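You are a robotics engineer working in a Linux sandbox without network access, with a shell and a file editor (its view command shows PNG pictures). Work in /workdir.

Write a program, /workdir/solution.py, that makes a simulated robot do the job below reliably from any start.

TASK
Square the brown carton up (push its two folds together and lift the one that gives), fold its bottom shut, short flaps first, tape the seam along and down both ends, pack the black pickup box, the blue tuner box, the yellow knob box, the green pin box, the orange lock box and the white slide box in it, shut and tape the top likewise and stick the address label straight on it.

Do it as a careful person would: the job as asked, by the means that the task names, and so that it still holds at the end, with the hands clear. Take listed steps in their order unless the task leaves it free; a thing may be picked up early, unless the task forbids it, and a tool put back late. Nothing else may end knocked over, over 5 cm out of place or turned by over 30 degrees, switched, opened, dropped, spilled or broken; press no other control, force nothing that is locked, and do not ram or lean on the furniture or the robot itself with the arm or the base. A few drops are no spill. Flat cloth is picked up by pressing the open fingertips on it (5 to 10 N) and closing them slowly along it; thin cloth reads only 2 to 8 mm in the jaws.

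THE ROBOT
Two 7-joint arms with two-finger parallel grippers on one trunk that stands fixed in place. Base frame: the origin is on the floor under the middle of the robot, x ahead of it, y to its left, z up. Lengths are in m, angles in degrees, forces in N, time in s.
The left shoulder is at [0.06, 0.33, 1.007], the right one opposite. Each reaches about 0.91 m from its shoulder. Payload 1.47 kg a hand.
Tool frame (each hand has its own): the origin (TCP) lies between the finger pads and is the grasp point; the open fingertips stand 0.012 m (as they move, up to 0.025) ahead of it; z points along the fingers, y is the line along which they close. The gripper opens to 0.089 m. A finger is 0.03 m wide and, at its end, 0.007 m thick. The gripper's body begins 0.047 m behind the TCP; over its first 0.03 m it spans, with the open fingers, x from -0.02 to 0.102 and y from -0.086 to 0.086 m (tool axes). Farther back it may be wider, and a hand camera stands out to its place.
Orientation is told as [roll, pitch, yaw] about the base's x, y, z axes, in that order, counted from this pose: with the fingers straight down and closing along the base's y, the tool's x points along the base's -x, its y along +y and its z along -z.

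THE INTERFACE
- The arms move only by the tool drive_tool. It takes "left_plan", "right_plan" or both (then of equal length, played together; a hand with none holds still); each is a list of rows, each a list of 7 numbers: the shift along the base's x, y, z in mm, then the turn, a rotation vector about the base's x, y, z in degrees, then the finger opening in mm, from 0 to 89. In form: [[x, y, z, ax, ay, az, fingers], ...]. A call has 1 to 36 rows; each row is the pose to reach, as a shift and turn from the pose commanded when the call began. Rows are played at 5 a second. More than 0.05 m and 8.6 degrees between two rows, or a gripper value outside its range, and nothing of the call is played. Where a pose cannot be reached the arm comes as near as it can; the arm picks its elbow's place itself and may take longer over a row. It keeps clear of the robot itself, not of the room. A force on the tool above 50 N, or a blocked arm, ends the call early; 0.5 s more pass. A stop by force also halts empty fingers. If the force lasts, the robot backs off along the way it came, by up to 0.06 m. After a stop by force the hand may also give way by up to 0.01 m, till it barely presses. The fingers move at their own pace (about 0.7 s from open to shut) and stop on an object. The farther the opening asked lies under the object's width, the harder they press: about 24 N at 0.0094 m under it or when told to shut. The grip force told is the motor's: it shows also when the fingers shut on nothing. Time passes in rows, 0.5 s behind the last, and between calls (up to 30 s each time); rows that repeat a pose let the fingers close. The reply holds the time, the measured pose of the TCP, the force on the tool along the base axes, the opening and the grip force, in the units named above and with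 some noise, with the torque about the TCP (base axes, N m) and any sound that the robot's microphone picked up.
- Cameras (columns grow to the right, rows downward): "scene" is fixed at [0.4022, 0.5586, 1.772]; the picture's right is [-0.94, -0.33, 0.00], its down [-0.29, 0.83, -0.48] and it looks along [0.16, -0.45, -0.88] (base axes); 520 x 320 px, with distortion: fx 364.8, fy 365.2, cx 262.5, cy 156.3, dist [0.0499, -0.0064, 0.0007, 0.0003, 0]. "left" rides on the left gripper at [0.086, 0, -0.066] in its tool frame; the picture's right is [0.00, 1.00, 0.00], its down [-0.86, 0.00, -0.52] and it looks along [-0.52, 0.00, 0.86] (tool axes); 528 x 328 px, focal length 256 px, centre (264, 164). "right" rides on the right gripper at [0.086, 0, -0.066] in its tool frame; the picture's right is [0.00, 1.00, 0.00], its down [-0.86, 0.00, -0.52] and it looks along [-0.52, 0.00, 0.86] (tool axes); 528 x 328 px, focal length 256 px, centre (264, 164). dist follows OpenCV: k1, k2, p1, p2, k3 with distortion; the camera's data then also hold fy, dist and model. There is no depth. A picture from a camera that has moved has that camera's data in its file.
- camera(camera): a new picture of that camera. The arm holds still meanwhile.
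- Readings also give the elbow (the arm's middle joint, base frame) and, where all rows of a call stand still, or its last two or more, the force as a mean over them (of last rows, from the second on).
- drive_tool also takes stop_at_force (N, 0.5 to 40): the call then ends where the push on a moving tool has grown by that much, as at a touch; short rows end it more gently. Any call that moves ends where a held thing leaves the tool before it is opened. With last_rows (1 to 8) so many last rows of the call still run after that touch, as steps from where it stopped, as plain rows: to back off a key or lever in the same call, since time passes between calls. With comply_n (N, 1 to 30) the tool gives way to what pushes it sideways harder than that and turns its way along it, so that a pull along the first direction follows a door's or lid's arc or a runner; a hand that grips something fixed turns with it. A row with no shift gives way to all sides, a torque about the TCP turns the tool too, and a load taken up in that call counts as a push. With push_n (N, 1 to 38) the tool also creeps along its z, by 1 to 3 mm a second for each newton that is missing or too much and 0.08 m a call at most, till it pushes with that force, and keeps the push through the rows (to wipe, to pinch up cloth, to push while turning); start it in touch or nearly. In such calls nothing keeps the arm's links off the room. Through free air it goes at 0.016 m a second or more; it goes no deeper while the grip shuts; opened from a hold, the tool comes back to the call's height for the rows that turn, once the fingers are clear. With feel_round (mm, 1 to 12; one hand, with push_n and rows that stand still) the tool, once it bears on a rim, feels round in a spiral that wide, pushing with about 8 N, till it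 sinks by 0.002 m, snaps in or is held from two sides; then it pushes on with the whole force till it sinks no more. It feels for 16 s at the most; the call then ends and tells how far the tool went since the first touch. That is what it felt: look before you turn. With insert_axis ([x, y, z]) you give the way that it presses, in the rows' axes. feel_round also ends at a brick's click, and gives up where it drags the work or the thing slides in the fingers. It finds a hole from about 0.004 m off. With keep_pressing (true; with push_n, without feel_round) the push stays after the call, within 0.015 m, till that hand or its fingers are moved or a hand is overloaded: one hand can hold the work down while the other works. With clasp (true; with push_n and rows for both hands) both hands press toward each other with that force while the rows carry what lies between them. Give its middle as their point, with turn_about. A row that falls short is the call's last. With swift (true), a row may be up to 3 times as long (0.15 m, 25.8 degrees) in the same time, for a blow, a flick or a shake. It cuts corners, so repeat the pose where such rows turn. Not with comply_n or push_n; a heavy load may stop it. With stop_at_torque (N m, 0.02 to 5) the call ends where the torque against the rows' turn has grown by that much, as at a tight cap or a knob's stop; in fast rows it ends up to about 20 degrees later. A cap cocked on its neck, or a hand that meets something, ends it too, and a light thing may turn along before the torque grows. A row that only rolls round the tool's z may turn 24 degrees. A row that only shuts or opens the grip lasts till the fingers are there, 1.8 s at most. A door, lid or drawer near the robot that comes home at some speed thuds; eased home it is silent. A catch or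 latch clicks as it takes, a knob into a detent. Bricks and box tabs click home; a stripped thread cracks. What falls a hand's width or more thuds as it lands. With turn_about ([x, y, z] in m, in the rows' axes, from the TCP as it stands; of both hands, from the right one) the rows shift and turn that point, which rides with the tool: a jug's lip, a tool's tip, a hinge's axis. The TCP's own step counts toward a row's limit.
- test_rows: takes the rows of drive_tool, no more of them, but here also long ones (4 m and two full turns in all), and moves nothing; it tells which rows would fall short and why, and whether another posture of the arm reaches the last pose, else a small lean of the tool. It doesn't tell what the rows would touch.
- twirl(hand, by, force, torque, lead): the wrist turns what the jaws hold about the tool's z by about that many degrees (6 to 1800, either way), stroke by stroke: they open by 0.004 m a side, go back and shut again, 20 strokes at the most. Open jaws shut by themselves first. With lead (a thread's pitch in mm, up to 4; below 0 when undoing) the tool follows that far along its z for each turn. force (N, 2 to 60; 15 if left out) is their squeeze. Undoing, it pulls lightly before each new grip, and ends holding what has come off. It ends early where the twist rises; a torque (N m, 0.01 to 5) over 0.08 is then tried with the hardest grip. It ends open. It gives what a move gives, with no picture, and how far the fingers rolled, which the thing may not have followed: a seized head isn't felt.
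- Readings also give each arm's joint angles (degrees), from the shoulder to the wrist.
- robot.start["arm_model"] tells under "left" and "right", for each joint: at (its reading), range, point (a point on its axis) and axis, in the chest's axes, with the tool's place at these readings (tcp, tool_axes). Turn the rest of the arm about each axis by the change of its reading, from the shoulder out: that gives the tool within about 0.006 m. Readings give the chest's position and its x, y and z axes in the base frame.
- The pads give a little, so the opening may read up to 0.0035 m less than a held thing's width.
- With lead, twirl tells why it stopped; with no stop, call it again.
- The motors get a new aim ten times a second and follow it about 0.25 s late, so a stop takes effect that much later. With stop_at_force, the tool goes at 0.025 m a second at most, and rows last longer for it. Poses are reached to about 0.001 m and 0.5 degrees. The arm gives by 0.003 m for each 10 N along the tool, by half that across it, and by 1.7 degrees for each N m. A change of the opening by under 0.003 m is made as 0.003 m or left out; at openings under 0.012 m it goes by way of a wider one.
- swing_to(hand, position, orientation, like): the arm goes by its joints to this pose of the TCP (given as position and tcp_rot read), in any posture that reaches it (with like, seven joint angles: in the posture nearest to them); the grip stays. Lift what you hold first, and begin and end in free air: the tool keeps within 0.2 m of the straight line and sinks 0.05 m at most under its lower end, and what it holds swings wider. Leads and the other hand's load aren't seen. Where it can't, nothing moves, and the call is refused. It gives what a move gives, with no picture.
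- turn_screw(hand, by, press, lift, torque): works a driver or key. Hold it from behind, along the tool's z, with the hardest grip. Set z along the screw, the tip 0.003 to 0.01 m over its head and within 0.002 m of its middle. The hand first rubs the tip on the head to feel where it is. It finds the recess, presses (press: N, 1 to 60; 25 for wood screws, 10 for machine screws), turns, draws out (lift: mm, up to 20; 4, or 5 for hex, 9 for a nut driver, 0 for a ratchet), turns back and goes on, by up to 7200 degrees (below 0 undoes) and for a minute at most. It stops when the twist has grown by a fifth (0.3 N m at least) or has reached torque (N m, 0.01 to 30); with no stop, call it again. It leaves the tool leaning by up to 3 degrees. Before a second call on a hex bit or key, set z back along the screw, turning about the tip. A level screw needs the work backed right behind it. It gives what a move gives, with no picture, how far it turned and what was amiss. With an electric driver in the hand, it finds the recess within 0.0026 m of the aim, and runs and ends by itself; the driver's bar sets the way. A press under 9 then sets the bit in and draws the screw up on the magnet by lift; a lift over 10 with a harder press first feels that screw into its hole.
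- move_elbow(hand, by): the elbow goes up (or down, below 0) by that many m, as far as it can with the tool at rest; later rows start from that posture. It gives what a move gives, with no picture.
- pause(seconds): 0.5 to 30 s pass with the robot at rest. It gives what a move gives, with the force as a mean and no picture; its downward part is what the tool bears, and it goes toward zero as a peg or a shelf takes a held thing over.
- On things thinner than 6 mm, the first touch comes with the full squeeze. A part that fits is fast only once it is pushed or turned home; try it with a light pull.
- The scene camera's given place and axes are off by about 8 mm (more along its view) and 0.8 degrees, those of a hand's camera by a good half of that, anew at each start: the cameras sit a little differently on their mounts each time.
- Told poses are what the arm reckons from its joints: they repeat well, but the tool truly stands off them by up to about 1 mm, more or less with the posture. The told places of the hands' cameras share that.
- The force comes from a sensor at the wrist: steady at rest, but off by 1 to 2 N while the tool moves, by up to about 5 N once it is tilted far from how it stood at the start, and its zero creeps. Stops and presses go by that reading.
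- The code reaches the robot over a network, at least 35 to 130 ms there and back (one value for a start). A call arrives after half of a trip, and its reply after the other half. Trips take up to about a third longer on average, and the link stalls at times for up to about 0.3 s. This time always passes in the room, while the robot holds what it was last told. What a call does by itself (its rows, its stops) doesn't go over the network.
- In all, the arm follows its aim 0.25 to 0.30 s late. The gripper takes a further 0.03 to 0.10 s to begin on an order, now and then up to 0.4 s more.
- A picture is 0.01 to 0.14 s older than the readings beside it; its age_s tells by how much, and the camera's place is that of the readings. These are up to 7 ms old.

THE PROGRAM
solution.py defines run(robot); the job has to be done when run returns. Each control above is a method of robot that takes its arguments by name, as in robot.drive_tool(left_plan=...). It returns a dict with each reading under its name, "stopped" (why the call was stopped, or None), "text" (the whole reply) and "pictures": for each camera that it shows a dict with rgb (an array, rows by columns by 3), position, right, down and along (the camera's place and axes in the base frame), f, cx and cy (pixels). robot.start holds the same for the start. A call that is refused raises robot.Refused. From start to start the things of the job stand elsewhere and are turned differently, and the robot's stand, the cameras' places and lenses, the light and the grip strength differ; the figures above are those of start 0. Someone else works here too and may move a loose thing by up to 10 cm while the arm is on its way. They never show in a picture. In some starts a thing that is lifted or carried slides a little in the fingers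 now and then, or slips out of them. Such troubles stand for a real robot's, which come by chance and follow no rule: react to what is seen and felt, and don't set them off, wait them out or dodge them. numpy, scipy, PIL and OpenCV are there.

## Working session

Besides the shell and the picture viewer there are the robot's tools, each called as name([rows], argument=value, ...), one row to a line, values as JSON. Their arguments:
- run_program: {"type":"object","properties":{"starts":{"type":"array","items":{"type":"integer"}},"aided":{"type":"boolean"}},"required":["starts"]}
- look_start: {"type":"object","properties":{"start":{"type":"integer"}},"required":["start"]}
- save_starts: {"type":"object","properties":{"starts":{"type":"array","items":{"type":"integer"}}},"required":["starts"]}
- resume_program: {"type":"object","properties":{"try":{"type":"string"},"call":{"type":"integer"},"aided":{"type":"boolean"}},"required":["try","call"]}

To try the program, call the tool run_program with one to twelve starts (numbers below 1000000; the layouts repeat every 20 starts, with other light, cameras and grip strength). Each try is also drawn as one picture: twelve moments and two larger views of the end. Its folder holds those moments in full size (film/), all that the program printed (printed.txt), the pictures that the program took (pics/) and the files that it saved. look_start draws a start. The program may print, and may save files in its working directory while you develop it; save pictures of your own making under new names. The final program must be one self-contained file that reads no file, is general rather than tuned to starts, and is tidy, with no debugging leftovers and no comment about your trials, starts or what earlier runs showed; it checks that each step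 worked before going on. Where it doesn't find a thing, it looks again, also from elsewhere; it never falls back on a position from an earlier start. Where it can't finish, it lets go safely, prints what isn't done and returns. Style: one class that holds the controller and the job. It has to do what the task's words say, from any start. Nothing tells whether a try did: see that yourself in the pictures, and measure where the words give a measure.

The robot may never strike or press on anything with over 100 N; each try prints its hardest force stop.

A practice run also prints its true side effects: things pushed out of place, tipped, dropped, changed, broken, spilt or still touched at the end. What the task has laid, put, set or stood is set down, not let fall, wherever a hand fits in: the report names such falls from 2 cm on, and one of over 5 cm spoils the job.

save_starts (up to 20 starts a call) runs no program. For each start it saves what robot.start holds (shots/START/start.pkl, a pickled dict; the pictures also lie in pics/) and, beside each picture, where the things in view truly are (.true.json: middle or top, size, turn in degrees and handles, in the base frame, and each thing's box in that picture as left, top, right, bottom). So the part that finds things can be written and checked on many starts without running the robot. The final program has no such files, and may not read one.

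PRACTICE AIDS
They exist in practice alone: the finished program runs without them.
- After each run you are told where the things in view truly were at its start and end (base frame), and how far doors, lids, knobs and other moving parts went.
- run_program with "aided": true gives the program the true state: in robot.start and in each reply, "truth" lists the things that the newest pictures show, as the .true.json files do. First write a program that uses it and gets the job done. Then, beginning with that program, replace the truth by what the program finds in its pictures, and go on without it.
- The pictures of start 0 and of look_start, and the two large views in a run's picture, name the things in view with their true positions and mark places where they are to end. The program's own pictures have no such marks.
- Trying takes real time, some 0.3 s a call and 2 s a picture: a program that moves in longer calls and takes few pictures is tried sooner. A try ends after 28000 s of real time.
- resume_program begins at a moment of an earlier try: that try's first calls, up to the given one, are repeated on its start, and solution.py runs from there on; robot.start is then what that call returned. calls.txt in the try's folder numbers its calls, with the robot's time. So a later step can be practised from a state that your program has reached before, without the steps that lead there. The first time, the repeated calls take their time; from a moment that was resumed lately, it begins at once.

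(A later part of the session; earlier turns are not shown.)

```bash
cd /workdir && cat sight.py eyes.py
```

```text
from core import *
from scipy.optimize import least_squares

CAMERAS = (*HANDS, 'scene')
BLURS = 5, 2.5, 1.2, 0.5
NO_SLABS = np.zeros((0, 3)), np.zeros((0, 3, 3)), np.zeros((0, 3))


def develop(data, camera, arms):
    """A picture as a pinhole camera would take it, with its edges, and a mask of what the arms leave clear."""
    rgb, f, centre = np.ascontiguousarray(data['rgb']), data['f'], vec(data['cx'], data['cy'])
    if 'dist' in data:
        given, wanted = (np.array([[f, 0, centre[0]], [0, fy, centre[1]], [0, 0, 1]]) for fy in (data['fy'], f))
        rgb = cv2.undistort(rgb, given, np.array(data['dist']), None, wanted)
    place, axes = vec(*data['position']), np.column_stack([data['right'], data['down'], data['along']])
    picture = dict(camera=camera, rgb=rgb, f=f, centre=centre - 0.5, told=(place, axes), place=place, axes=axes)
    rays = sight_rays(picture, np.dstack(np.meshgrid(np.arange(rgb.shape[1]), np.arange(rgb.shape[0]))))
    clear = np.pad(np.ones(np.subtract(rgb.shape[:2], 12), bool), 6)
    for ball in arms:
        distance, radius = np.linalg.norm(ball[:3] - place), ball[3] + (0.02 if camera == 'scene' else 0.007)
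        if distance > 2 * radius:
            clear &= rays @ (ball[:3] - place) < math.sqrt(distance ** 2 - radius ** 2)
    picture.update(clear=clear, edges=edge_fields(rgb, clear))
    return picture


def edge_fields(rgb, clear):
    """For each blur, how plainly an edge runs through each pixel, as a complex number of twice its normal's angle."""
    red, green, blue = cv2.split(np.log(cv2.GaussianBlur(np.float32(rgb), (0, 0), 0.7) + 12))
    slopes = [cv2.Sobel(plane, -1, 1, 0, scale=1 / 8) + 1j * cv2.Sobel(plane, -1, 0, 1, scale=1 / 8)
              for plane in ((red + green + blue) / 3, 1.5 * (red - green), blue - green)]
    around = cv2.GaussianBlur(sum(abs(slope) ** 2 for slope in slopes), (0, 0), 2)
    field = sum(slope ** 2 for slope in slopes) / (around + 0.008 ** 2) * clear
    field = np.float32(np.dstack([field.real, field.imag]))
    return {blur: cv2.GaussianBlur(field, (0, 0), blur) * math.hypot(0.8, blur) / 2 for blur in BLURS}


def sight_rays(picture, pixels):
    flat = (pixels - picture['centre']) / picture['f']
    return unit(np.concatenate([flat, np.ones_like(flat[..., :1])], -1)) @ picture['axes'].T


def project(picture, points):
    local = (points - picture['place']) @ picture['axes']
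    return picture['centre'] + picture['f'] * local[..., :2] / np.maximum(local[..., 2:], 0.01)


def mount(picture, error):
    """Corrects the camera's told place and axes by a shift and a turn in its own axes."""
    place, axes = picture['told']
    picture.update(place=place + axes @ error[:3], axes=axes @ Rotation.from_rotvec(error[3:]).as_matrix())


def crossing(a, b, pixels_a, pixels_b):
    """Where the pixels' rays from two pictures come nearest, and by how many pixels they miss each other."""
    ray_a, ray_b, base = sight_rays(a, pixels_a), sight_rays(b, pixels_b), b['place'] - a['place']
    normal = np.cross(ray_a, ray_b)
    far_a, far_b = ((np.cross(base, ray) * normal).sum(1) / (normal ** 2).sum(1) for ray in (ray_b, ray_a))
    points = (a['place'] + far_a[:, None] * ray_a + b['place'] + far_b[:, None] * ray_b) / 2
    return points, unit(normal) @ base / np.hypot(far_a / a['f'], far_b / b['f'])


def mount_errors(pictures):
    """How each camera sits on its mount: such that rays to the same speck meet, those to the table's on the table."""
    sift, specks, pairs = cv2.SIFT_create(contrastThreshold=0.008, enable_precise_upscale=True), [], []
    for picture in pictures:
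        keys, looks = sift.detectAndCompute(cv2.cvtColor(picture['rgb'], cv2.COLOR_RGB2GRAY), np.uint8(picture['clear']))
        specks.append((np.array([key.pt for key in keys]), np.sqrt(looks / looks.sum(1, keepdims=True))))
    for i, j in zip(*np.triu_indices(len(pictures), 1)):
        likeness = specks[i][1] @ specks[j][1].T
        second, best = np.sqrt(np.maximum(2 - 2 * np.partition(likeness, -2)[:, -2:], 0)).T
        found = best < 0.8 * second
        pairs.append((pictures[i], pictures[j], specks[i][0][found], specks[j][0][likeness.argmax(1)[found]]))
    wooden = np.concatenate([sample(cv2.blur(coloured(a, 'wood'), (11, 11)), np.vstack([pixels, (0, 0)])[None])[0, :-1] > 0.9 for a, _, pixels, _ in pairs])
    spread = np.repeat([0.004, 0.007] * 2 + [0.008, 0.012], 3)

    def crossings(errors):
        for picture in pictures:
            mount(picture, (errors * spread).reshape(3, 6)[CAMERAS.index(picture['camera'])])
        return (np.concatenate(parts) for parts in zip(*(crossing(*pair) for pair in pairs)))

    def misfit(errors):
        points, miss = crossings(errors)
        return np.concatenate([miss[good] / 0.5, (points[on_table, 2] - TABLE) / 0.002, 0.5 * errors])

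    errors = np.zeros(18)
    for most, flat in ((10, 0), (3, 0), (1.5, 0.005), (1.2, 0.004)):
        points, miss = crossings(errors)
        good = (abs(miss) < most) & (abs(points[:, 2] - TABLE) < 0.3)
        on_table = good & wooden & (abs(points[:, 2] - TABLE) < flat)
        errors = least_squares(misfit, errors, loss='soft_l1', ftol=1e-4).x
    return dict(zip(CAMERAS, (errors * spread).reshape(3, 6)))


def sample(image, pixels):
    """The image's values at pixels given as n x m x 2."""
    return cv2.remap(image, np.float32(pixels), None, cv2.INTER_LINEAR)


def slab_edges(halves, spacing):
    """Points along the edges of slabs: for each its slab, and in that slab's axes its place and its piece of edge."""
    found = []
    for slab, half in enumerate(halves):
        for axis, length in enumerate(half):
            count = round(2 * length / spacing)
            for corner in CORNERS[CORNERS[:, axis] > 0] * half:
                piece = np.eye(3)[axis] * 2 * length / max(count, 1)
                found += [(slab, corner - (k + 0.5) * piece, piece) for k in range(count)]
    return [np.array(part) for part in zip(*found)]


def hidden(picture, points, slabs):
    """Which of the points lie behind one of the slabs."""
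    centres, axes, halves = slabs
    eye = np.einsum('si,sij->sj', picture['place'] - centres, axes)[:, None]
    ways = (points - picture['place']) @ axes + 1e-9
    cuts = [(side * np.maximum(halves[:, None] - 0.0004, 0) - eye) / ways for side in (-1, 1)]
    enter, leave = np.minimum(*cuts).max(2), np.maximum(*cuts).min(2)
    return ((enter < leave) & (enter < 0.998) & (leave > 0)).any(0)


def in_view(picture, points, slabs):
    """Which of the points (n x m x 3) the picture shows, clear of the arms and the slabs."""
    clear = sample(np.uint8(picture['clear']), project(picture, points)) > 0
    return clear & ~hidden(picture, points.reshape(-1, 3), slabs).reshape(clear.shape)


def edge_match(model, edges, pictures, states, blur, others):
    """For each state, how much of the pictures' edges lies along the model's, as a share of what the first state shows."""
    centres, axes, halves = model(states)
    slab, places, pieces = edges
    points, steps = (np.concatenate([part[slab == k] @ axes[:, k].transpose(0, 2, 1) for k in range(len(halves))], 1)
                     for part in (places, pieces))
    points += centres[:, slab]
    slabs = [np.concatenate(pair) for pair in zip((centres[0], axes[0], halves), others)]
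    total, length = np.zeros(len(states)), 50
    for picture in pictures:
        seen = ~hidden(picture, points[0], slabs)
        if seen.any():
            pixels = project(picture, points[:, seen])
            run = (project(picture, points[:, seen] + steps[:, seen]) - pixels) @ [1, 1j]
            field = sample(picture['edges'][blur], pixels) @ [1, -1j]
            total -= (field * run ** 2 / (abs(run) + 1e-6)).real.sum(1)
            length += abs(run[0]) @ sample(np.uint8(picture['clear']), pixels[:1])[0]
    return total / length


# The carton: half sizes between the middles of its walls and outside, and heights from the middle of its walls.
HALF_LENGTH, HALF_WIDTH, CARD = 0.1072, 0.0717, 0.0035
OUTER = vec(0.109, 0.0735)
SHORT_HINGE, LONG_HINGE, FLAP, SHUT = 0.042, 0.046, 0.070, 0.0475
OPEN = LONG_HINGE + FLAP
STATE = dict(place=slice(0, 2), heading=2, shear=3, short=slice(4, 6), long=slice(6, 8), lying=8, taped=9)
CORNERS = np.array([(x, y, z) for x in (-1, 1) for y in (-1, 1) for z in (-1, 1)])


def carton_slabs(states):
    """The carton as slabs (centres, axes, half sizes): four walls, four loose flaps and the four at its other end.

    A state holds x, y, heading, the angle between its walls, the loose flaps' angles (left, right, front, back),
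    whether it lies and whether the other end is taped. The loose flaps are on top or, if it lies, toward the robot."""
    lying, taped = states[0, 8:]
    shear, along, across = states[:, 3:4], level(states[:, 2]), level(states[:, 2] + 90)
    back, out = (Z + 0 * along, -across) if lying else (across, Z + 0 * along)
    side = cosd(shear) * along + sind(shear) * back
    height = CARD + (HALF_WIDTH - CARD / 2) * sind(shear) if lying else np.full_like(shear, SHUT if taped else OPEN)
    middle = np.hstack([states[:, :2], TABLE + height])
    walls, loose, others = [], [], []
    for k in range(4):
        sign, short = k % 2 * 2 - 1, k < 2
        length, toward = (side, along) if short else (along, side)
        normal = sign * np.cross(length, out) * (1 if short else -1)
        reach, half = (HALF_LENGTH, HALF_WIDTH) if short else (HALF_WIDTH, HALF_LENGTH)
        centre, hinge = middle + sign * (reach - CARD / 2) * toward + CARD / 2 * normal, SHORT_HINGE if short else LONG_HINGE
        walls.append((centre, np.stack([length, out, normal], -1), (half - CARD / 2, hinge, CARD / 2)))
        for slabs, end, fold in ((loose, out, states[:, 4 + k, None]), (others, -out, 90 * taped)):
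            flap = cosd(fold) * end - sind(fold) * normal
            slabs.append((centre + hinge * end + FLAP / 2 * flap, np.stack([length, flap, np.cross(length, flap)], -1),
                          (half - CARD, FLAP / 2, CARD / 2)))
    centres, axes, halves = zip(*walls, *loose, *others)
    return np.stack(centres, 1), np.stack(axes, 1), np.array(halves)


def fit(model, pictures, guess, spread, others=NO_SLABS, edges=None, draws=1, leads=4):
    """How well the model's edges match at best within about spread of the guess, and in which state.

    The first four numbers of a state are searched together, the rest one by one."""
    halves, random, body = model(guess[None])[2], np.random.default_rng(0), np.arange(len(guess)) < 4
    edges = edges or slab_edges(halves, halves.max() / 7)
    near = np.where(body, spread / draws ** (1 / 3), spread)

    def ranked(state, reach, count, blur):
        states = state + reach * np.vstack([0 * state, random.uniform(-1, 1, (count, len(state)))])
        match = np.concatenate([edge_match(model, edges, pictures, np.vstack([state, part]), blur, others)[1:]
                                for part in np.array_split(states, 1 + count // 1000)])
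        match -= 0.004 * (((states - guess) / (spread + 1e-9)) ** 2).sum(1)
        return states[np.argsort(-match)]

    def refined(state, rounds):
        for blur, share, single in rounds:
            for reach in np.diag(spread)[~body & (spread > 0)]:
                state = ranked(state, single * reach, 30, blur)[0]
            state = ranked(state, share * near * body, 200, blur)[0]
        return state

    states, found = ranked(guess, spread * body, 1500 * draws, BLURS[0]), []
    while len(found) < leads and len(states):
        found.append(refined(states[0], [(BLURS[0], 0.3, 1), (BLURS[1], 0.15, 1), (BLURS[2], 0.08, 0.3)]))
        states = states[(abs(states - states[0]) > 0.4 * near + 1e-9).any(1)]
    state = max(found, key=lambda state: edge_match(model, edges, pictures, state[None], BLURS[2], others)[0])
    state = refined(state, [(BLURS[2], 0.06, 1), (BLURS[3], 0.03, 0.1), (BLURS[3], 0.012, 0.04)])
    return edge_match(model, edges, pictures, state[None], BLURS[2], others)[0], state


WOOD = vec(170, 135, 95)


def wood_colour(pictures):
    """The colour of the bench in a camera's pictures, which tells its cast and the light."""
    grid = np.dstack(np.meshgrid(np.linspace(0.35, 0.8, 60), np.linspace(-0.65, 0.4, 120), TABLE))
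    colours = np.vstack([np.float32(sample(picture['rgb'], pixels)[sample(np.uint8(picture['clear']), pixels) > 0])
                         for picture in pictures for pixels in [project(picture, grid)]])
    red, green, blue = colours.T
    return np.median(colours[(red > 1.15 * green) & (red < 1.7 * green) & (green > 1.25 * blue) & (green < 2.3 * blue) & (red > 70)], 0)


# Ranges of hue, saturation and value, once the light's cast is taken out. Glossy black may shine grey.
COLOURS = {'black': [((0, 0, 0), (360, 1, 0.13)), ((0, 0, 0), (360, 0.4, 0.33)), ((0, 0, 0), (360, 0.16, 0.55))],
           'blue': [((195, 0.2, 0.1), (245, 1, 9))], 'yellow': [((40, 0.42, 0.25), (60, 1, 9))],
           'green': [((95, 0.18, 0.1), (175, 1, 9))], 'orange': [((10, 0.5, 0.25), (27, 1, 9))],
           'white': [((0, 0, 0.45), (360, 0.22, 9))], 'red': [((0, 0.35, 0.15), (10, 1, 9)), ((340, 0.35, 0.15), (360, 1, 9))],
           'wood': [((24, 0.25, 0.2), (42, 0.65, 9))]}


def coloured(picture, colour):
    hsv = cv2.cvtColor(np.float32(cv2.GaussianBlur(picture['rgb'], (0, 0), 0.6) / picture['wood'] * WOOD / 255), cv2.COLOR_RGB2HSV)
    return np.float32(np.any([((hsv >= low) & (hsv <= high)).all(2) for low, high in COLOURS[colour]], 0))


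def colour_share(pictures, colour, points, others):
    """For points (n x m x 3), the share of the pictures that show them in which they have that colour."""
    seen = np.array([in_view(picture, points, others) for picture in pictures])
    votes = np.array([sample(coloured(picture, colour), project(picture, points)) for picture in pictures])
    return np.float32((seen * votes).sum(0) / (seen.sum(0) + 0.3))


def colour_spots(pictures, colour, ground, half, middle, reach, others):
    """The likeliest places of a level patch of that colour and those half sizes, within reach of a point at its height."""
    step = 0.004
    grid = middle + np.dstack(np.meshgrid(*(np.arange(-size, size, step) for size in reach), 0))
    patch, around = (colour_share(pictures, name, grid, others) for name in (colour, ground))
    too_large = cv2.morphologyEx(cv2.medianBlur(patch, 5), cv2.MORPH_OPEN, np.ones((25, 25)))
    window, best, spots = step * np.dstack(np.meshgrid(*[np.arange(-20, 21)] * 2, 0)), 0, []
    for heading in range(0, 180, 15):
        outside = (abs(window @ turn(Z, heading)) - half)[..., :2].max(2)
        inner, ring = (part / part.sum() for part in (outside < 0, (outside > 0.004) & (outside < 0.024)))
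        own, beside = (cv2.filter2D(share, -1, kernel, borderType=cv2.BORDER_CONSTANT)
                       for share, kernel in ((patch - too_large, inner - ring), (around + too_large, ring)))
        best = np.maximum(best, own * (0.3 + beside))
< truncated lines 260-276 >
... in [project(picture, bars)])
        ends = bars[np.argsort(-votes)[:10]][:, [0, -1]].repeat(100, 0)
    return ends[0].mean(0), unit(ends[0, 1] - ends[0, 0])


def rigid_slabs(centres, halves, states):
    """Slabs of a level thing; a state holds its x, y, heading and z."""
    axes = np.stack([level(states[:, 2]), level(states[:, 2] + 90), np.tile(Z, (len(states), 1))], -1)
    return states[:, None, [0, 1, 3]] + np.array(centres) @ axes.transpose(0, 2, 1), axes[:, None].repeat(len(halves), 1), np.array(halves)
from sight import *

# Each box: its size, the side that the fingers span, its place in the carton (along, across), the height
# of what it stands on there, and where and how tilted the hand holds it so as to pass between the flaps.
BOXES = {
    'black': ((0.080, 0.045, 0.032), 1, (-0.031, -0.024), 0.006, 0.004, 5),
    'blue': ((0.075, 0.045, 0.030), 1, (0.031, -0.024), 0.006, 0.004, 5),
    'yellow': ((0.052, 0.042, 0.026), 0, (0.0, 0.043), 0.004, -0.005, 26),
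    'green': ((0.052, 0.036, 0.022), 0, (0.0, 0.001), 0.039, 0.0, 10),
    'orange': ((0.050, 0.040, 0.026), 0, (0.0, -0.043), 0.039, 0.004, 4),
    'white': ((0.068, 0.030, 0.030), 0, (0.0, 0.044), 0.030, 0.0, 20),
}
LABEL_HALF, FEEDER_TOP = vec(0.03, 0.038, 0.0002), TABLE + 0.0816

# The tape gun, in its own axes: x toward its nose, and z along its roller and up as it is meant to lie.
GUN_HEIGHT = TABLE + 0.029
HANDLE, HANDLE_HALF, HUB = vec(-0.0875, -0.018, 0.002), vec(0.0647, 0.0103, 0.0135), vec(0.0363, 0.0093, 0.023)
PLATE = np.array([(-39, -32, -29), (97, -47, -29), (138, -57, -29), (145, -48, -29), (67, 22, -29), (-38, 23, -29)]) / 1000
GUN_SLABS = np.array([(HANDLE, HANDLE_HALF), (HUB * [1, 1, 0], (0.04, 0.04, 0.022)), ((0.02, -0.007, -0.0275), (0.058, 0.029, 0.001))])
GUN_HELD_AT, GUN_HELD_AXES = vec(-0.054, -0.0173, 0), frame(vec(sind(46), 0, -cosd(46)), X)


def outline_edges(points):
    """Edges, as slab_edges gives them for the handle, along a closed line on the gun."""
    starts = np.vstack([np.linspace(a, b, max(1, round(math.dist(a, b) / 0.008)), endpoint=False) for a, b in zip(points, np.roll(points, -1, 0))])
    pieces = np.roll(starts, -1, 0) - starts
    return np.zeros(len(starts), int), starts + pieces / 2 - HANDLE, pieces


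GUN_RINGS = [(HUB * [1, 1, side], radius) for side in (1, -1) for radius in (0.0367, 0.0537)] + [
    (HUB + 0.004 * Z, 0.0142), (vec(0.1407, -0.051, 0.027), 0.0115)]
GUN_EDGES = [np.concatenate(parts) for parts in zip(
    slab_edges([HANDLE_HALF], 0.008), outline_edges(PLATE),
    *[outline_edges(centre + radius * level(np.linspace(0, 360, int(8 + 600 * radius), endpoint=False))) for centre, radius in GUN_RINGS])]


def gun_slabs(centres, axes):
    return centres[:, None] + GUN_SLABS[:, 0] @ axes.transpose(0, 2, 1), axes[:, None].repeat(len(GUN_SLABS), 1), GUN_SLABS[:, 1]


def lying_gun_slabs(states):
    """A state holds the hub's x and y, and the heading."""
    axes = spin(2, np.radians(states[:, 2]))
    return gun_slabs(states * [1, 1, 0] + GUN_HEIGHT * Z - axes @ (HUB * [1, 1, 0]), axes)


def fallen_gun_slabs(handle, bar, states):
    """A state holds three turns and three shifts of the handle, in the axes bar."""
    axes = bar @ Rotation.from_euler('xyz', states[:, :3], degrees=True).as_matrix()
    return gun_slabs(handle + states[:, 3:] @ bar.T - axes @ HANDLE, axes)


def gun_seats(states):
    """Where the TCP and the tool's axes are in the gun, for slides along x, y and z and a turn between the pads."""
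    return GUN_HELD_AT + states[:, :3], spin(1, np.radians(states[:, 3])) @ GUN_HELD_AXES


def held_gun_slabs(pose, states):
    at, axes = gun_seats(states)
    axes = pose[1] @ axes.transpose(0, 2, 1)
    return gun_slabs(pose[0] - np.einsum('nij,nj->ni', axes, at), axes)


def carton_spread(state, place, heading, shear, flaps):
    """How far each number of a carton's state may be off. A flat carton's folds move little, taped flaps not at all."""
    loose = 0.2 if state[3] < 10 else 1
    return vec(place, place, heading, loose * shear, *[loose * flaps * (state[4:8] != 90).any()] * 4, 0, 0)


def top_points(block, count=12):
    centre, heading, half = block
    return centre + (half * np.dstack(np.meshgrid(*[np.linspace(-0.9, 0.9, count)] * 2, 1))) @ turn(Z, heading).T


def apart(block, other):
    """The room between a small block and another one."""
    return block_gap(np.pad(top_points(block, 5).reshape(-1, 3), ((0, 0), (0, 1))), other)


def corners(centres, axes, halves):
    return centres[:, None] + (CORNERS * halves[:, None]) @ axes.transpose(0, 2, 1)


def bounding_block(points, heading):
    local = points.reshape(-1, 3) @ turn(Z, heading)
    return turn(Z, heading) @ (local.max(0) + local.min(0)) / 2, heading, np.ptp(local, axis=0) / 2


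def carton_block(state):
    centres, axes, halves = carton_slabs(state[None])
    return bounding_block(corners(centres[0], axes[0], halves), state[2])


class Eyes(Core):

    # ------------------------------------------------------------ looking

    def pictures(self, *cameras):
        arms = np.vstack([self.body(hand)[0] for hand in HANDS])
        pictures = [develop(self.robot.camera(camera=camera)['pictures'][camera], camera, arms) for camera in cameras]
        return self.corrected(pictures) if self.cameras else pictures

    def corrected(self, pictures):
        for picture in pictures:
            error, picture['wood'] = self.cameras[picture['camera']]
            mount(picture, error)
        return pictures

    def calibrate(self, pictures):
        """Learns each camera's colour cast and how it sits on its mount."""
        woods = {camera: wood_colour([picture for picture in pictures if picture['camera'] == camera]) for camera in CAMERAS}
        for picture in pictures:
            picture['wood'] = woods[picture['camera']]
        self.cameras = {camera: (error, woods[camera]) for camera, error in mount_errors(pictures).items()}
        return self.corrected(pictures)

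    def look(self, target, distance=0.36, hands=HANDS, other_way=0):
        """Pictures of the target from the hands' cameras and the scene's."""
        def path(hand, option):
            swing, elevation, roll = option
            return [view_pose(target, distance, heading_of(target - SHOULDER[hand]) + SIDE[hand] * swing, elevation, roll)]

        hands = [hand for hand in hands if hand not in self.busy]
        ways = np.roll([(25, 50), (0, 50), (25, 65), (0, 80), (0, 65), (-20, 55)], -3 * other_way, 0)
        self.enter(path, {hand: [(*way, roll) for way in ways for roll in (0, 90, -90, 180)] for hand in hands})
        return self.pictures(*hands, 'scene')

    def survey_pictures(self):
        """Pictures of the whole bench from five sides with each hand."""
        pictures = []
        for azimuth, elevation, roll in ((0, 80, -60), (35, 62, 60), (0, 60, 0), (-60, 65, 0), (-35, 60, 100)):
            def path(hand, _):
                target = vec(0.56, 0.08 if hand == 'left' else -0.33, TABLE)
                return [view_pose(target, 0.48, -SIDE[hand] * azimuth, elevation, -SIDE[hand] * roll)]

            self.enter(path, {hand: [0] for hand in HANDS})
            pictures += self.pictures(*HANDS)
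        return pictures + self.pictures('scene')

    def search(self, name, find, target, hands=HANDS):
        """What find(pictures, reach) tells, first from near the target, then from other sides and farther around it."""
        for other_way, (distance, reach) in enumerate(((0.36, 0.14), (0.45, 0.25), (None, 0.5))):
            found = find(self.look(target, distance, hands, other_way) if distance else self.survey_pictures(), reach)
            if found is not None:
                return found
        raise RuntimeError(f'{name} is nowhere to be seen')

    def boxes(self):
        """The boxes that are still on the table."""
        return [name for name in BOXES if name in self.blocks]

    def in_the_way(self, but=None):
        """The slabs of the things that may hide another."""
        slabs = [NO_SLABS] + [(centre[None], turn(Z, heading)[None], half[None]) for name, (centre, heading, half) in self.blocks.items()
                              if name in BOXES and name != but]
        if but != 'carton' and 'carton' in self.blocks:
            slabs.append(self.panels)
        return [np.concatenate(parts) for parts in zip(*slabs)]

    # ------------------------------------------------------------ finding

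    def block_fits(self, pictures, colour, ground, half, middle, reach, others):
        """Where a coloured block of these half sizes may be, within reach of a point at its height: colour, match, block."""
        found = []
        for share, spot in colour_spots(pictures, colour, ground, half, middle + 0.4 * half[2] * Z, reach, others):
            for heading in (0, 60, 120):
                match, state = fit(functools.partial(rigid_slabs, [0 * Z], [half]), pictures, vec(*spot[:2], heading, middle[2]),
                                   vec(0.014, 0.014, 35, 0), others, leads=2)
                found.append((share, match, (state[[0, 1, 3]], wrap(state[2], 180), half)))
        return found

    def likeliest(self, found):
        share, match, block = max(found, key=lambda one: math.sqrt(one[0]) * one[1], default=(0, 0, None))
        self.scores = share, match
        return block if match > 0.33 else None

    def find_label(self, pictures, middle, reach, ground='black'):
        return self.likeliest(self.block_fits(pictures, 'white', ground, LABEL_HALF, middle, reach, NO_SLABS))

    def find_box(self, name, pictures, middle, reach):
        """Centre, heading and half sizes of a box; after a fall, it may lie on any of its faces."""
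        size, found = vec(*BOXES[name][0]), []
        for half in (size[list(order)] / 2 for order in ((0, 1, 2), (0, 2, 1), (1, 2, 0))[:3 if name in self.fallen else 1]):
            found += self.block_fits(pictures, name, 'wood', half, at_height(middle, TABLE + half[2]), reach, self.in_the_way(name))
        return self.likeliest(found)

    def watch_boxes(self, pictures):
        """Finds the boxes again at whose places the pictures show the bare table."""
        for name in self.boxes():
            own, bare = (colour_share(pictures, colour, top_points(self.blocks[name]), self.in_the_way(name)).mean() for colour in (name, 'wood'))
            if bare > own + 0.3:
                self.blocks[name] = self.find_box(name, pictures, self.blocks[name][0], (0.15, 0.15)) or self.blocks[name]

    def box_is_at(self, name, pictures, block, slack):
        """Whether the pictures show the box within slack of there."""
        centre, heading, half = block
        others = self.in_the_way(name)
        share = colour_share(pictures, name, top_points(block), others).mean()
        match, state = fit(functools.partial(rigid_slabs, [0 * Z], [half]), pictures, vec(*centre[:2], heading, centre[2]),
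                           vec(2 * slack, 2 * slack, 20, 0), others, leads=2)
        self.scores = share, match, 1000 * math.dist(state[:2], centre[:2]), state[2] - heading
        return share > 0.1 and match > 0.25 and math.dist(state[:2], centre[:2]) < slack and abs(state[2] - heading) < 1500 * slack

    def best_gun(self, pictures, others, tries, **effort):
        """Centre and axes of the tape gun, from the best of the fits of each model to its guess and spread."""
        found = [(*fit(model, pictures, guess, spread, others, GUN_EDGES, **effort), model) for model, guess, spread in tries]
        match, state, model = max(found, key=lambda one: one[0], default=(0, None, None))
        self.scores = match,
        if match < 0.4:
            return None
        centres, axes, _ = model(state[None])
        return centres[0, 0] - axes[0, 0] @ HANDLE, axes[0, 0]

    def find_gun(self, pictures, middle, reach):
        """The tape gun as it is meant to lie, sought by its red hub."""
        others = self.in_the_way()
        spots = colour_spots(pictures, 'red', 'wood', vec(0.033, 0.033, 0), at_height(middle, GUN_HEIGHT + HUB[2]), reach, others)
        return self.best_gun(pictures, others, [(lying_gun_slabs, at_height(spot, 0), vec(0.008, 0.008, 180)) for _, spot in spots], draws=4, leads=8)

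    def find_fallen_gun(self, pictures, middle):
        """The tape gun in any pose, sought by its red handle."""
        others = self.in_the_way()
        handle, along = colour_bar(pictures, 'red', 0.06, at_height(middle, TABLE + 0.155), vec(0.28, 0.28, 0.14), others)
        models = [functools.partial(fallen_gun_slabs, handle, np.roll(frame(side * along, X + Y + Z), 1, 1)) for side in (1, -1)]
        return self.best_gun(pictures, others, [(model, vec(roll, 0, 0, 0, 0, 0), vec(30, 15, 15, 0.02, 0.01, 0.01))
                                                for model in models for roll in range(0, 360, 45)], leads=2)

    def refind_gun(self):
        """The tape gun below the right hand, if it still lies about where it was."""
        centre, axes = self.gun
        guess = at_height(centre + axes @ HUB, heading_of(axes[:, 0]))
        return self.best_gun(self.pictures('right'), NO_SLABS, [(lying_gun_slabs, guess, vec(0.008, 0.008, 4))], leads=2)

    def find_gun_seat(self):
        """How the gun sits in the right hand."""
        pictures = self.pictures('right')
        for guess in (-0.01, -0.06):
            match, slide = fit(functools.partial(held_gun_slabs, self.measured('right')), pictures, vec(guess, 0, 0.003, 0),
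                               vec(0.03, 0.002, 0.014, 14), NO_SLABS, GUN_EDGES, draws=3, leads=6)
            self.scores = match,
            if match > 0.4:
                return slide
        return None

    def find_carton(self, pictures, guesses, reach):
        """The carton's state, first tried near the guesses, then up to reach from them."""
        found = []
        for place, heading, draws, enough in ((0.035, 10, 1, 0.42), (min(reach, 0.2), 35, 14, 0.3)):
            found += [fit(carton_slabs, pictures, guess, carton_spread(guess, place, heading, 15, 30), self.in_the_way('carton'),
                          draws=draws, leads=4 + draws // 3) for guess in guesses]
            match, state = max(found, key=lambda one: one[0])
            self.scores = match, draws, *[one[0] for one in found if len(found) > 1]
            if match > enough:
                return state
        return None

    def carton_is_there(self):
        """Whether the carton matches the pictures about as well where it was last seen as anywhere near."""
        pictures = self.pictures(*CAMERAS)
        (here, _), (near, state) = (fit(carton_slabs, pictures, self.state, carton_spread(self.state, place, heading, 6, 8),
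                                        self.in_the_way('carton'), leads=2) for place, heading in ((0.002, 1), (0.02, 6)))
        self.scores = here, near, *(1000 * (state - self.state)[:2]), *(state - self.state)[2:4]
        return here > max(0.2, 0.8 * near)
```

```bash
cd /workdir && sed -n 1,480p job.py
```

```text
from eyes import *

FOLD = HALF_LENGTH + HALF_WIDTH - CARD
# How the hands stand at the folds (offset along the fold, lean), and how high and slanted the right one holds its fold.
STANCES = {'left': [(-0.01, lean) for lean in (0, 12, 24)], 'right': [(-0.01, 0)]}
HOLDS = [(0.0065, 8), (0.002, 1), (0.008, 8), (0.003, -6)]
# How the left hand takes the carton by a long flap: offset along it, slant, and the camera's side.
PINCHES = [(offset, slant, 1) for offset in (-0.045, -0.07) for slant in (30, 40, 20, 50)]
STRIP, LABEL_SPOT = 0.02, vec(0, -0.03, SHUT)

ROLLER, ROLLER_RADIUS = vec(0.140, -0.049, 0), 0.012
# Where the roller's axle passes the carton: beyond its ends, over its top, and at the tape's tails.
END, TOP, TAIL, MIDWAY = OUTER[0] + ROLLER_RADIUS + 0.002, SHUT + ROLLER_RADIUS + 0.005, SHUT - 0.054, -0.015
GUN_HULL = np.vstack([(HANDLE + GUN_EDGES[1]) * [1, 1, side] for side in (1, -1)])
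GUN_BLOCKS = {'handle': ((-0.08, -0.019, 0), (0.068, 0.011, 0.017)), 'roll': ((0.038, 0.007, 0), (0.053, 0.053, 0.029)),
              'nose': ((0.09, -0.035, 0), (0.063, 0.027, 0.029))}
AT_THE_GUN = dict.fromkeys([*GUN_BLOCKS, 'clutter'], 0)


class Job(Eyes):

    # ------------------------------------------------------------ the carton

    def __init__(self, robot):
        super().__init__(robot)
        self.cameras = self.gun_place = self.seat = self.label_hand = None
        self.gun_is_out = False
        self.doubted = np.zeros(3)
        self.turning, self.fallen = [], set()

    def steps(self):
        def shut(end):
            return [(f'fold the short {end} flaps', self.fold_short_flaps), (f'fold the long {end} flaps', self.fold_long_flaps),
                    (f'tape the {end} from one end', self.tape_half), ('put the tape gun back', self.end_taping),
                    *[('give the carton a quarter turn', functools.partial(self.turn_carton, quarter)) for quarter in (1, 0)],
                    (f'tape the {end} from the other end', self.tape_half), ('put the tape gun back', self.end_taping)]

        return [('find the things', self.survey), ('square the carton up', self.square_up), ('stand it up', self.stand_up),
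                *shut('bottom'), ('lay it on its side', self.lay_on_side), ('set it upright', self.set_upright),
                ('spread its flaps', self.spread_flaps), *[(f'pack the {name} box', functools.partial(self.pack, name)) for name in BOXES],
                *shut('top'), ('take the label', self.take_label), ('stick the label on', self.stick_label),
                ('smooth the label', self.smooth_label)]

    def run(self, first=0):
        steps = self.steps()
        for k, (what, step) in list(enumerate(steps))[first:]:
            if not self.insist(what, step):
                print('Not done:', ', '.join(what for what, _ in steps[k:]))
                break
        self.insist('clear the hands', self.finish)

    def insist(self, what, step):
        """Does the step, and after a mishap begins it again with a new look. Tells whether it got done."""
        for attempt in range(4):
            try:
                if attempt:
                    self.recover()
                step()
                return True
            except (RuntimeError, self.robot.Refused) as mishap:
                print(f'Could not {what}: {mishap}')
        return False

    def confirm(self, name, place, seen):
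        """Stops the step if a thing isn't seen at its place, unless a new look has just found it there again."""
        if not seen and np.linalg.norm(place - self.doubted) > 0.005:
            self.doubted = place
            raise RuntimeError(f'{name} is not where it was')

    def recover(self):
        self.free_hands()
        if 'carton' in self.blocks:
            self.see_carton()

    def free_hands(self):
        """Sets down what the hands carry, but for the label, and takes them off the work."""
        for hand in HANDS:
            self.resync(hand)
        self.still_held()
        self.lay_gun_down()
        carrying = [hand for hand in self.busy if hand != self.label_hand]
        if carrying:
            self.play({hand: [shifted(self.aim[hand], -0.2 * Z)] for hand in carrying}, step=0.006, stop_at_force=4, loose=True)
            self.let_go(*carrying)
        for hand in HANDS:
            if self.aim[hand][0][2] < TABLE + 0.3:
                self.go(hand, backed(self.aim[hand], 0.03), shifted(backed(self.aim[hand], 0.03), 0.07 * Z), step=0.015, loose=True)

    def finish(self):
        self.label_hand = None
        self.put_gun_back()
        self.park(*HANDS)

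    def survey(self):
        """Finds the things of the job, and chooses the place to work on the carton."""
        def found(name, find, target, reach):
            first = find(pictures, target, reach)
            return self.search(name, lambda others, _: find(others, target, reach), target) if first is None else first

        self.blocks = {'bench': (vec(0.9, 0, TABLE), 0, vec(0.65, 1.0, 0.25))}
        pictures = self.calibrate(self.survey_pictures())
        del self.blocks['bench']
        self.set_label(found('the label', self.find_label, vec(0.7, -0.05, FEEDER_TOP), (0.22, 0.3)))
        label = self.label
        self.blocks['leaflet'] = at_height(label + vec(0.16, 0.24, 0), TABLE + 0.1), 0, vec(0.06, 0.13, 0.125)
        self.blocks['clutter'] = at_height(label + 0.35 * X, TABLE + 0.05), 0, vec(0.3, 0.7, 0.05)
        self.set_gun(found('the tape gun', self.find_gun, at_height(label + vec(-0.13, -0.4, 0), TABLE), (0.3, 0.35)))
        self.set_carton(found('the carton', lambda others, target, reach: self.find_carton(others, [vec(*target[:2], -72, 2, 0, 0, 0, 0, 1, 0)], reach),
                              at_height(label + vec(-0.18, -0.17, 0), TABLE), 0.12))
        for name in BOXES:
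            self.blocks[name] = found(f'the {name} box', functools.partial(self.find_box, name), at_height(label + vec(-0.17, 0.17, 0), TABLE), (0.19, 0.33))
        footprints = [corners(centre[None], turn(Z, heading)[None], half[None])
                      for centre, heading, half in (self.blocks[name] for name in (*BOXES, 'carton'))]
        self.bare_table = cv2.convexHull(np.float32(footprints).reshape(-1, 3)[:, :2].copy())
        spot = at_height(label + vec(np.interp(label[0], [0.62, 0.82], [-0.17, -0.225]), -0.135, 0), 0)
        self.work_place = spot, np.interp(label[0], [0.62, 0.8], [-72, -57])

    def set_label(self, label):
        self.label, self.label_axes = label[0], turn(Z, label[1])
        self.blocks['feeder'] = at_height(self.label + 0.053 * self.label_axes[:, 0], TABLE + 0.041), label[1], vec(0.06, 0.06, 0.041)

    def set_carton(self, state):
        """Notes how the carton stands, and the room that it takes."""
        self.state, self.heading, self.shear, self.lying = state, state[2], state[3], state[8]
        self.along, self.across = level(self.heading), level(self.heading + 90)
        centres, axes, halves = carton_slabs(state[None])
        self.panels = centres[0], axes[0], halves
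        self.middle, points = centres[0, :4].mean(0), corners(*self.panels)
        self.blocks['carton'] = bounding_block(points[[0, 1, 2, 3, 8, 9, 10, 11]], self.heading)
        self.blocks['flaps'] = bounding_block(points[4:8], self.heading)

    def changed(self, **changes):
        """The carton's state with those changes."""
        state = self.state.copy()
        for name, value in changes.items():
            state[STATE[name]] = value[:2] if name == 'place' else value
        return state

    def see_carton(self, **changes):
        """Looks for the carton, expecting it as last seen but for the changes, or as before or after a turn."""
        def find(pictures, reach):
            self.watch_boxes(pictures)
            return self.find_carton(pictures, self.turning or [self.state], reach)

        self.set_carton(self.changed(**changes))
        self.set_carton(self.search('the carton', find, self.middle + 0.03 * Z * (not self.lying)))
        self.turning = []

    def see_box(self, name):
        place = self.blocks[name][0]
        self.blocks[name] = self.search(f'the {name} box', lambda pictures, reach: self.find_box(name, pictures, place, (reach, reach)), place)

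    def best_hand(self, path, options, **touched):
        """The lowest cost at which one of the hands can play its path alone, and that hand."""
        return min((self.choose(path, {hand: options[hand]}, **touched)[0], hand) for hand in HANDS)

    def approach(self, path, options, **touched):
        """Brings the hands to the first poses of their paths at the carton, and makes sure that it is still there."""
        chosen = self.enter(path, options, carton=0, flaps=0, **touched)
        self.confirm('the carton', self.middle, self.carton_is_there())
        return chosen

    def on_carton(self, along, across, up):
        return self.middle + along * self.along + across * self.across + up * Z

    def both(self, pose, values, **options):
        """Plays pose(hand, value) for the values with both hands."""
        return self.play({hand: [pose(hand, value) for value in values] for hand in HANDS}, **options)

    def fold_pose(self, hand, stance, hold, angle=2, squeeze=0.0, up=0.0):
        """Shut fingers against a fold of the lying carton while its walls stand at that angle."""
        (offset, lean), (height, slant) = stance, hold
        height, slant = np.interp(angle, [16, 45], [height, 0]), np.interp(angle, [16, 45], [slant, 0])
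        u, a, low = self.along, self.across, TABLE - self.middle[2]
        tilt, lift = np.interp(angle, [35, 85], [2, 52]), np.interp(angle, [45, 85], [0, 0.012])
        if hand == 'left':
            axes = frame(sind(tilt) * u + cosd(tilt) * (sind(lean) * a - cosd(lean) * Z), u)
            corner = self.on_carton(squeeze - FOLD - 0.03 * cosd(tilt), offset, low + 0.0015 + lift + 0.007 * sind(lean))
        else:
            axes = frame(-sind(slant) * u - cosd(slant) * Z, -u)
            rise = angle - math.degrees(math.asin((0.03 * (sind(tilt) - sind(2)) + lift) / 0.21))
            corner = self.on_carton(FOLD - 0.14 * (1 - cosd(rise)) - squeeze, offset,
                                    low + height - 0.08 * max(squeeze, 0) + 0.14 * (sind(rise) - sind(2)))
        tip = corner - SIDE[hand] * 0.015 * axes[:, 0]
        return tip + up * Z - axes[:, 2] * tip_lead(0), axes, 0

    def squaring_path(self, hand, stance):
        return ([self.fold_pose(hand, stance, HOLDS[0], 2, squeeze, up) for squeeze, up in ((-0.008, 0.06), (-0.008, 0))]
                + [self.fold_pose(hand, stance, HOLDS[0], angle) for angle in (35, 60, 85, 105, 70, 40)])

    def make_room(self):
        """Slides the flat carton, if need be, to where the fingers fit in beside both of its folds."""
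        start = self.state
        others = [block for name, block in self.blocks.items() if name not in ('carton', 'flaps')]
        outline = np.array([(x, y, 0, 0) for x in np.linspace(-FOLD, FOLD, 24) for y in np.linspace(-OPEN, OPEN, 16)])
        fingers = np.array([(side * (FOLD + out), -0.01, 0.015, 0.02) for side in (1, -1) for out in (0.01, 0.025)])

        def room(shape, state):
            placed = np.column_stack([at_height(state, TABLE + 0.01) + shape[:, :3] @ turn(Z, state[2]).T, shape[:, 3]])
            return min(block_gap(placed, block) for block in others)

        def cost(move):
            return (shortfall(room(fingers, start + move), 0.02) + shortfall(room(outline, start + move), 0.012)
                    + np.linalg.norm(move) / 0.08 + 0.8 * move.any())

        ways = []
        for move in sorted((np.pad(vec(x, y) / 100, (0, 8)) for x in range(-12, 13, 2) for y in range(-12, 13, 2)), key=cost)[:60]:
            if ways and cost(move) + 0.6 > min(way[0] for way in ways):
                break
            self.set_carton(start + move)
            squaring = self.choose(self.squaring_path, STANCES, carton=0, flaps=0)[0]
            self.set_carton(self.half_open())
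            ways.append((cost(move) + (squaring + self.choose(self.raising_path, {'left': PINCHES}, carton=0, flaps=0)[0]) / 3, move))
        self.set_carton(start)
        move = min(ways, key=lambda way: way[0])[1]
        print('   room', len(ways), round(min(c for c, _ in ways), 1), (move[:2] * 1000).round(), room(fingers, start).round(3))
        if move.any():
            self.slide(at_height(move, 0))

    def slide(self, by):
        """Draws the flat carton over the table under the open fingertips."""
        def path(hand, option):
            press = touching(frame(-Z, option * self.across), self.on_carton(0.02, 0, 0.006), Z, 70)
            end = shifted(press, by + 0.004 * unit(by))
            return [shifted(press, 0.05 * Z), press, end, shifted(end, 0.05 * Z)]

        _, hand = self.best_hand(path, dict.fromkeys(HANDS, [1, -1]), carton=0, flaps=0)
        _, press, end, clear = path(hand, self.approach(path, {hand: [1, -1]})[hand])
        unloaded = self.force(hand)
        self.go(hand, shifted(press, 0.002 * Z), step=0.01)
        depth = self.press(hand, -Z, 9, unloaded, 0.0004)
        self.go(hand, shifted(end, (0.002 - depth) * Z), step=0.004, rest=2)
        self.go(hand, clear, step=0.015)
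        self.see_carton(place=self.middle + by)

    def half_open(self):
        """The state in which the flat carton comes to rest once its creases have been bent."""
        return self.changed(place=self.on_carton(-HALF_WIDTH * (1 - cosd(40)), 0, 0), shear=36)

    def square_up(self):
        """Pushes the folds together, lifts the right one and bends the creases past square."""
        def move(stops, **options):
            self.both(lambda hand, stop: self.fold_pose(hand, stance, hold, *stop), stops, **options)

        self.see_carton()
        if self.shear > 22:
            return
        self.make_room()
        stance = self.approach(self.squaring_path, STANCES)['left']
        for hold in HOLDS:
            squeeze = self.prise(move)
            if squeeze:
                break
        else:
            raise RuntimeError('the carton does not open')
        self.turning = [self.state, self.half_open()]
        move([(angle, np.interp(angle, [16, 40, 85], [squeeze, 0.007, 0])) for angle in (18, 21, *range(25, 106, 5))])
        self.wait(6)
        move([(angle,) for angle in range(100, 34, -5)] + [(35, -0.01), (35, -0.01, 0.1)])
        self.set_carton(self.half_open())
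        self.see_carton()
        if self.shear < 22:
            raise RuntimeError('the carton has fallen flat again')

    def prise(self, move):
        """Squeezes the flat carton and lifts one fold a little. Tells the squeeze if that has opened it, else lets go."""
        def span():
            tips = [self.measured(hand)[0] + tip_lead(0) * self.measured(hand)[1][:, 2] for hand in HANDS]
            return np.linalg.norm(tips[1] - tips[0])

        move([(2, -0.008, 0.012), (2, -0.008, 0.002)], step=0.02, rest=1)
        unloaded, squeeze = self.force('right'), 0
        move([(2, 0)], step=0.003)
        while (push := max((self.force('right') - unloaded) @ self.along, 0.75 * np.linalg.norm(self.force('left')))) < 30 and squeeze < 0.04:
            squeeze += (33 - push) * 0.00055
            move([(2, squeeze)], step=0.004, rest=1)
        flat = span()
        move([(angle, squeeze) for angle in (4, 6, 8, 10, 12, 14, 16)], rest=1)
        print(f'   square squeeze {1000*squeeze:.0f} push {push:.0f} -> {(self.force("right") - unloaded) @ self.along:.0f} shrink {1000*(flat-span()):.1f}')
        if flat - span() > 0.0016 and (self.force('right') - unloaded) @ self.along > 12:
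            return squeeze
        move([(angle, squeeze) for angle in (12, 8, 4, 2)] + [(2, -0.008, 0.002)], step=0.008)
        return None

    def pinch_upright(self, option, shear, to, heading):
        """Poses that pinch the carton's upper or far long flap and hold it upright with its middle at to."""
        offset, slant, camera = option
        back, out = (Z, -self.across) if self.lying else (self.across, Z)
        axes = frame(sind(slant) * self.along - cosd(slant) * out, camera * self.along)
        depth = np.interp(abs(slant), [40, 50], [0.015, 0.003])
        pinch = self.on_carton(offset + HALF_WIDTH * cosd(shear), 0, 0) + HALF_WIDTH * sind(shear) * back + (OPEN - depth) * out, axes, 0
        poses = [shifted(backed(opened(pinch, 50), 0.07), 0.02 * Z), opened(pinch, 50), pinch]
        high = at_height(self.middle, TABLE + 0.135)
        for share in np.linspace(0, 1, 5):
            rotation = turn(Z, share * (heading - self.heading)) @ turn(self.along, -90 * share * self.lying)
            poses.append(carried(pinch, self.middle, rotation, high + share * (to - high)))
        return poses

    def half_side(self, angle):
        """From the middle of the carton at the work place to the middle of its far wall, when sheared to that angle."""
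        return HALF_WIDTH * level(self.work_place[1] + angle)

    def sprung_shear(self):
        """Once it no longer bears its own weight, the lying carton springs open a little more."""
        return min(self.shear + 14 * self.lying, 90)

    def raising_path(self, hand, option):
        (spot, heading), shear, sprung = self.work_place, self.shear - 3 * self.lying, self.half_side(self.sprung_shear())
        poses = self.pinch_upright(option, shear, at_height(spot, TABLE + OPEN + 0.02) + sprung - self.half_side(shear), heading)
        return poses + [shifted(poses[-1], self.half_side(135) - sprung)]

    def stand_up(self):
        """Stands the half-open carton on its top flaps, and bends its creases past square so that it stays square."""
        (spot, heading), sprung, side = self.work_place, self.sprung_shear(), self.half_side
        standing, u = self.changed(place=spot, heading=heading, shear=sprung, lying=False), level(heading)

        def right_path(hand, option):
            offset, tilt, camera = option
            axes = frame(-cosd(tilt) * Z - sind(tilt) * u, camera * u)
            pinch = at_height(spot + offset * u, TABLE + 2 * OPEN + 0.005), axes, 0
            return [backed(opened(shifted(pinch, -side(sprung)), 54), 0.07)] + [shifted(pinch, -side(angle)) for angle in (sprung, 135)]

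        self.clear_place(carton_block(standing))
        poses = self.raising_path('left', self.approach(self.raising_path, {'left': PINCHES})['left'])
        self.go('left', poses[1], step=0.02)
        self.pinch('left')
        self.turning = [self.state, standing]
        self.go('left', *poses[3:-1], step=0.025, angle=6)
        self.set_carton(standing)
        options = [(offset, tilt, camera) for offset in (0.05, 0.06) for camera in (1, -1) for tilt in (20, 30, 10, 0)]
        option = self.enter(right_path, {'right': options}, carton=0, flaps=0)['right']
        self.go('right', opened(right_path('right', option)[1], 54), step=0.02)
        self.pinch('right')
        held = dict(self.aim)

        def pose(hand, angle):
            return shifted(held[hand], -SIDE[hand] * (side(angle) - side(sprung)))

        self.turning = [standing, self.changed(shear=88)]
        self.both(pose, np.linspace(sprung, 135, 19)[1:])
        self.wait(6)
        self.both(pose, np.linspace(135, 90, 10)[1:])
        self.both(lambda hand, down: shifted(pose(hand, 90), -down * Z), [0.012, 0.028], step=0.006, stop_at_force=4)
        self.let_go(*HANDS)
        self.see_carton(shear=88)
        if self.lying or abs(self.shear - 90) > 7:
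            raise RuntimeError('the carton does not stand square')

    def pinch(self, hand):
        self.hold(hand, 0, 1.5, 7, 'the flap')

    def let_go(self, *hands):
        self.release(30, *hands)
        self.play({hand: [backed(self.aim[hand], 0.07)] for hand in hands}, step=0.02, loose=True)

    def fold_short_flaps(self):
        """Folds both short flaps in at once, and far past flat, since they spring back."""
        def pose(hand, option, angle, up=0.0):
            tilt, lean, camera = option
            inward = -SIDE[hand] * self.along
            axes = frame(sind(tilt) * inward + sind(lean) * self.across - Z, camera * self.along)
            flap, normal = sind(angle) * inward + cosd(angle) * Z, sind(angle) * Z - cosd(angle) * inward
            point = self.on_carton(0, 0.001 * lean, SHORT_HINGE) - HALF_LENGTH * inward + np.interp(angle, [0, 90], [0.045, 0.036]) * flap
            return shifted(touching(axes, point + CARD / 2 * normal, normal), up * Z)

        def path(hand, option):
            return [pose(hand, option, -18, 0.06)] + [pose(hand, option, angle) for angle in (-15, 45, 100, 150)]

        options = {'left': [(tilt, lean, camera) for tilt, lean in ((21, 0), (30, 0), (30, 12)) for camera in (1, -1)],
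                   'right': [(tilt, lean, 1) for tilt, lean in ((21, 0), (10, 0), (0, 0), (0, 12))]}
        for _ in range(3):
            chosen = self.approach(path, options)
            self.both(lambda hand, angle: pose(hand, chosen[hand], angle), range(-15, 151, 15))
            self.wait(10)
            self.both(lambda hand, angle: pose(hand, chosen[hand], angle), range(140, 59, -10))
            self.both(lambda hand, up: pose(hand, chosen[hand], 60, up), [0.08])
            self.see_carton(short=85)
            if min(self.state[4:6]) > 82:
                return
        if min(self.state[4:6]) < 65:
            raise RuntimeError('a short flap has sprung back')

    def long_flap_pose(self, hand, option, angle, face, up=0.0):
        """Shut fingers against the outer (1) or inner (-1) face of a long flap; the left hand has the far one."""
        offset, tilt, camera = option
        inward = SIDE[hand] * self.across
        if hand == 'left':
            axes, lean, half = frame(sind(tilt) * self.along - cosd(tilt) * Z, camera * self.across), 0, 0.015
        else:
            axes, lean, half = frame(sind(tilt) * self.across - cosd(tilt) * Z, camera * self.along), -tilt, 0.007
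        slope = angle if (angle - lean) * face > 0 else lean
        normal = face * (sind(slope) * Z - cosd(slope) * inward)
        edge = self.on_carton(offset, 0, LONG_HINGE) - HALF_WIDTH * inward + FLAP * (sind(angle) * inward + cosd(angle) * Z)
        depth = 0.02 + half * abs(sind(slope - lean))
        return shifted(touching(axes, edge - depth * (sind(slope) * inward + cosd(slope) * Z) + CARD / 2 * normal, normal), up * Z)

    def bend_long_flaps(self, first, last, rest, hold, tilts):
        """Pushes both long flaps from the first angle to the last at once, and lets them back to about rest.

        Tells whether they gave way."""
        face = np.sign(last - first)

        def path(hand, option):
            return ([self.long_flap_pose(hand, option, first, face, 0.06)]
                    + [self.long_flap_pose(hand, option, angle, face) for angle in np.linspace(first, last, 4)])

        def pose(hand, angle, up=0.0):
            return self.long_flap_pose(hand, chosen[hand], angle, face, up)

        chosen = self.approach(path, {'left': [(-0.03, tilt, camera) for tilt in tilts for camera in (1, -1)],
                                      'right': [(-0.03, tilt, camera) for tilt in (35, 25) for camera in (1, -1)]})
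        self.both(pose, [first], step=0.02)
        if self.both(pose, np.linspace(first, last, 20)[1:], stop_at_force=16):
            self.recover()
            return False
        self.wait(hold)
        self.both(pose, np.linspace(last, rest, 8)[1:])
        self.both(lambda hand, up: pose(hand, rest, up), [0.07])
        self.see_carton(long=0.55 * last)
        return True

    def fold_long_flaps(self):
        if not self.bend_long_flaps(min(self.state[6:8]) - 15, 96, 40, 3, (30, 40, 20)) and max(self.state[6:8]) < 25:
            self.fold_short_flaps()
        if min(self.state[6:8]) < 25:
            raise RuntimeError('a long flap still stands up')

    def spread_flaps(self):
        self.bend_long_flaps(max(*self.state[6:8], 0) + 10, -85, -30, 8, (28, 20))
        if max(self.state[6:8]) > -25:
            raise RuntimeError('a long flap is still in the way')

    # ------------------------------------------------------------ the tape

    def press(self, hand, direction, force, unloaded, give):
        """Goes on along direction, by give per missing newton, until the hand pushes with that force. Tells how far."""
        gone, before = 0, math.inf
        for _ in range(12):
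            missing = force + (self.force(hand) - unloaded) @ direction
            if abs(missing) < 0.17 * force:
                return gone
            yielding = 0.7 * before < missing < 0.5 * force and before > 0
            by = np.clip(missing * give * (2.5 if yielding else 1), -0.005, 0.005)
            if abs(gone + by) > 0.035:
                break
            self.shift(hand, by * direction, rest=1)
            gone, before = gone + by, missing
        raise RuntimeError('the hand finds nothing to press on')

    def set_gun(self, gun):
        """Notes where the tape gun is, as centre and axes, and the room that it takes."""
        self.gun = centre, axes = gun
        for name, (middle, half) in GUN_BLOCKS.items():
            middle, heading, half = bounding_block(centre + (middle + CORNERS * half) @ axes.T, heading_of(axes[:, 0]))
            self.blocks[name] = middle, None if name == 'roll' else heading, half

    def see_gun(self):
        def find(pictures, reach):
            seen.extend(pictures)
            return self.find_gun(pictures, place, (reach + 0.1,) * 2) or (self.find_fallen_gun(seen, place) if len(seen) > 4 else None)

        place, seen = self.gun[0], []
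        self.set_gun(self.search('the tape gun', find, place, ['right']))

    def gun_grasp(self, tilt=42, camera=1):
        """The pose that takes the gun by its handle from above. At the usual tilt, the handle's end comes to rest on the gripper."""
        centre, axes = self.gun
        nose, up = axes[:, 0], max([*axes.T[1:], *-axes.T[1:]], key=lambda side: side[2])
        tcp = centre + axes @ vec(-0.052, -0.019, 0.001)
        return at_height(tcp, max(tcp[2], TABLE + 0.028)), frame(sind(tilt) * nose - cosd(tilt) * up, camera * nose), 50

    def roller_pose(self, along, up):
        """The right hand's pose with the gun nose down, and its roller there over the carton's seam."""
        axes = np.column_stack([-Z, self.along, -self.across])
        return self.on_carton(along, 0, up) + axes @ (self.seat[0] - ROLLER), axes @ self.seat[1], 0

    def gun_route(self):
        """Poses that take the gun from its place to the carton's seam, so low that a fall would do little harm."""
        centre, axes = self.gun
        lying, upright = (centre + axes @ self.seat[0], axes @ self.seat[1], 0), self.roller_pose(END + 0.02, TAIL)
```

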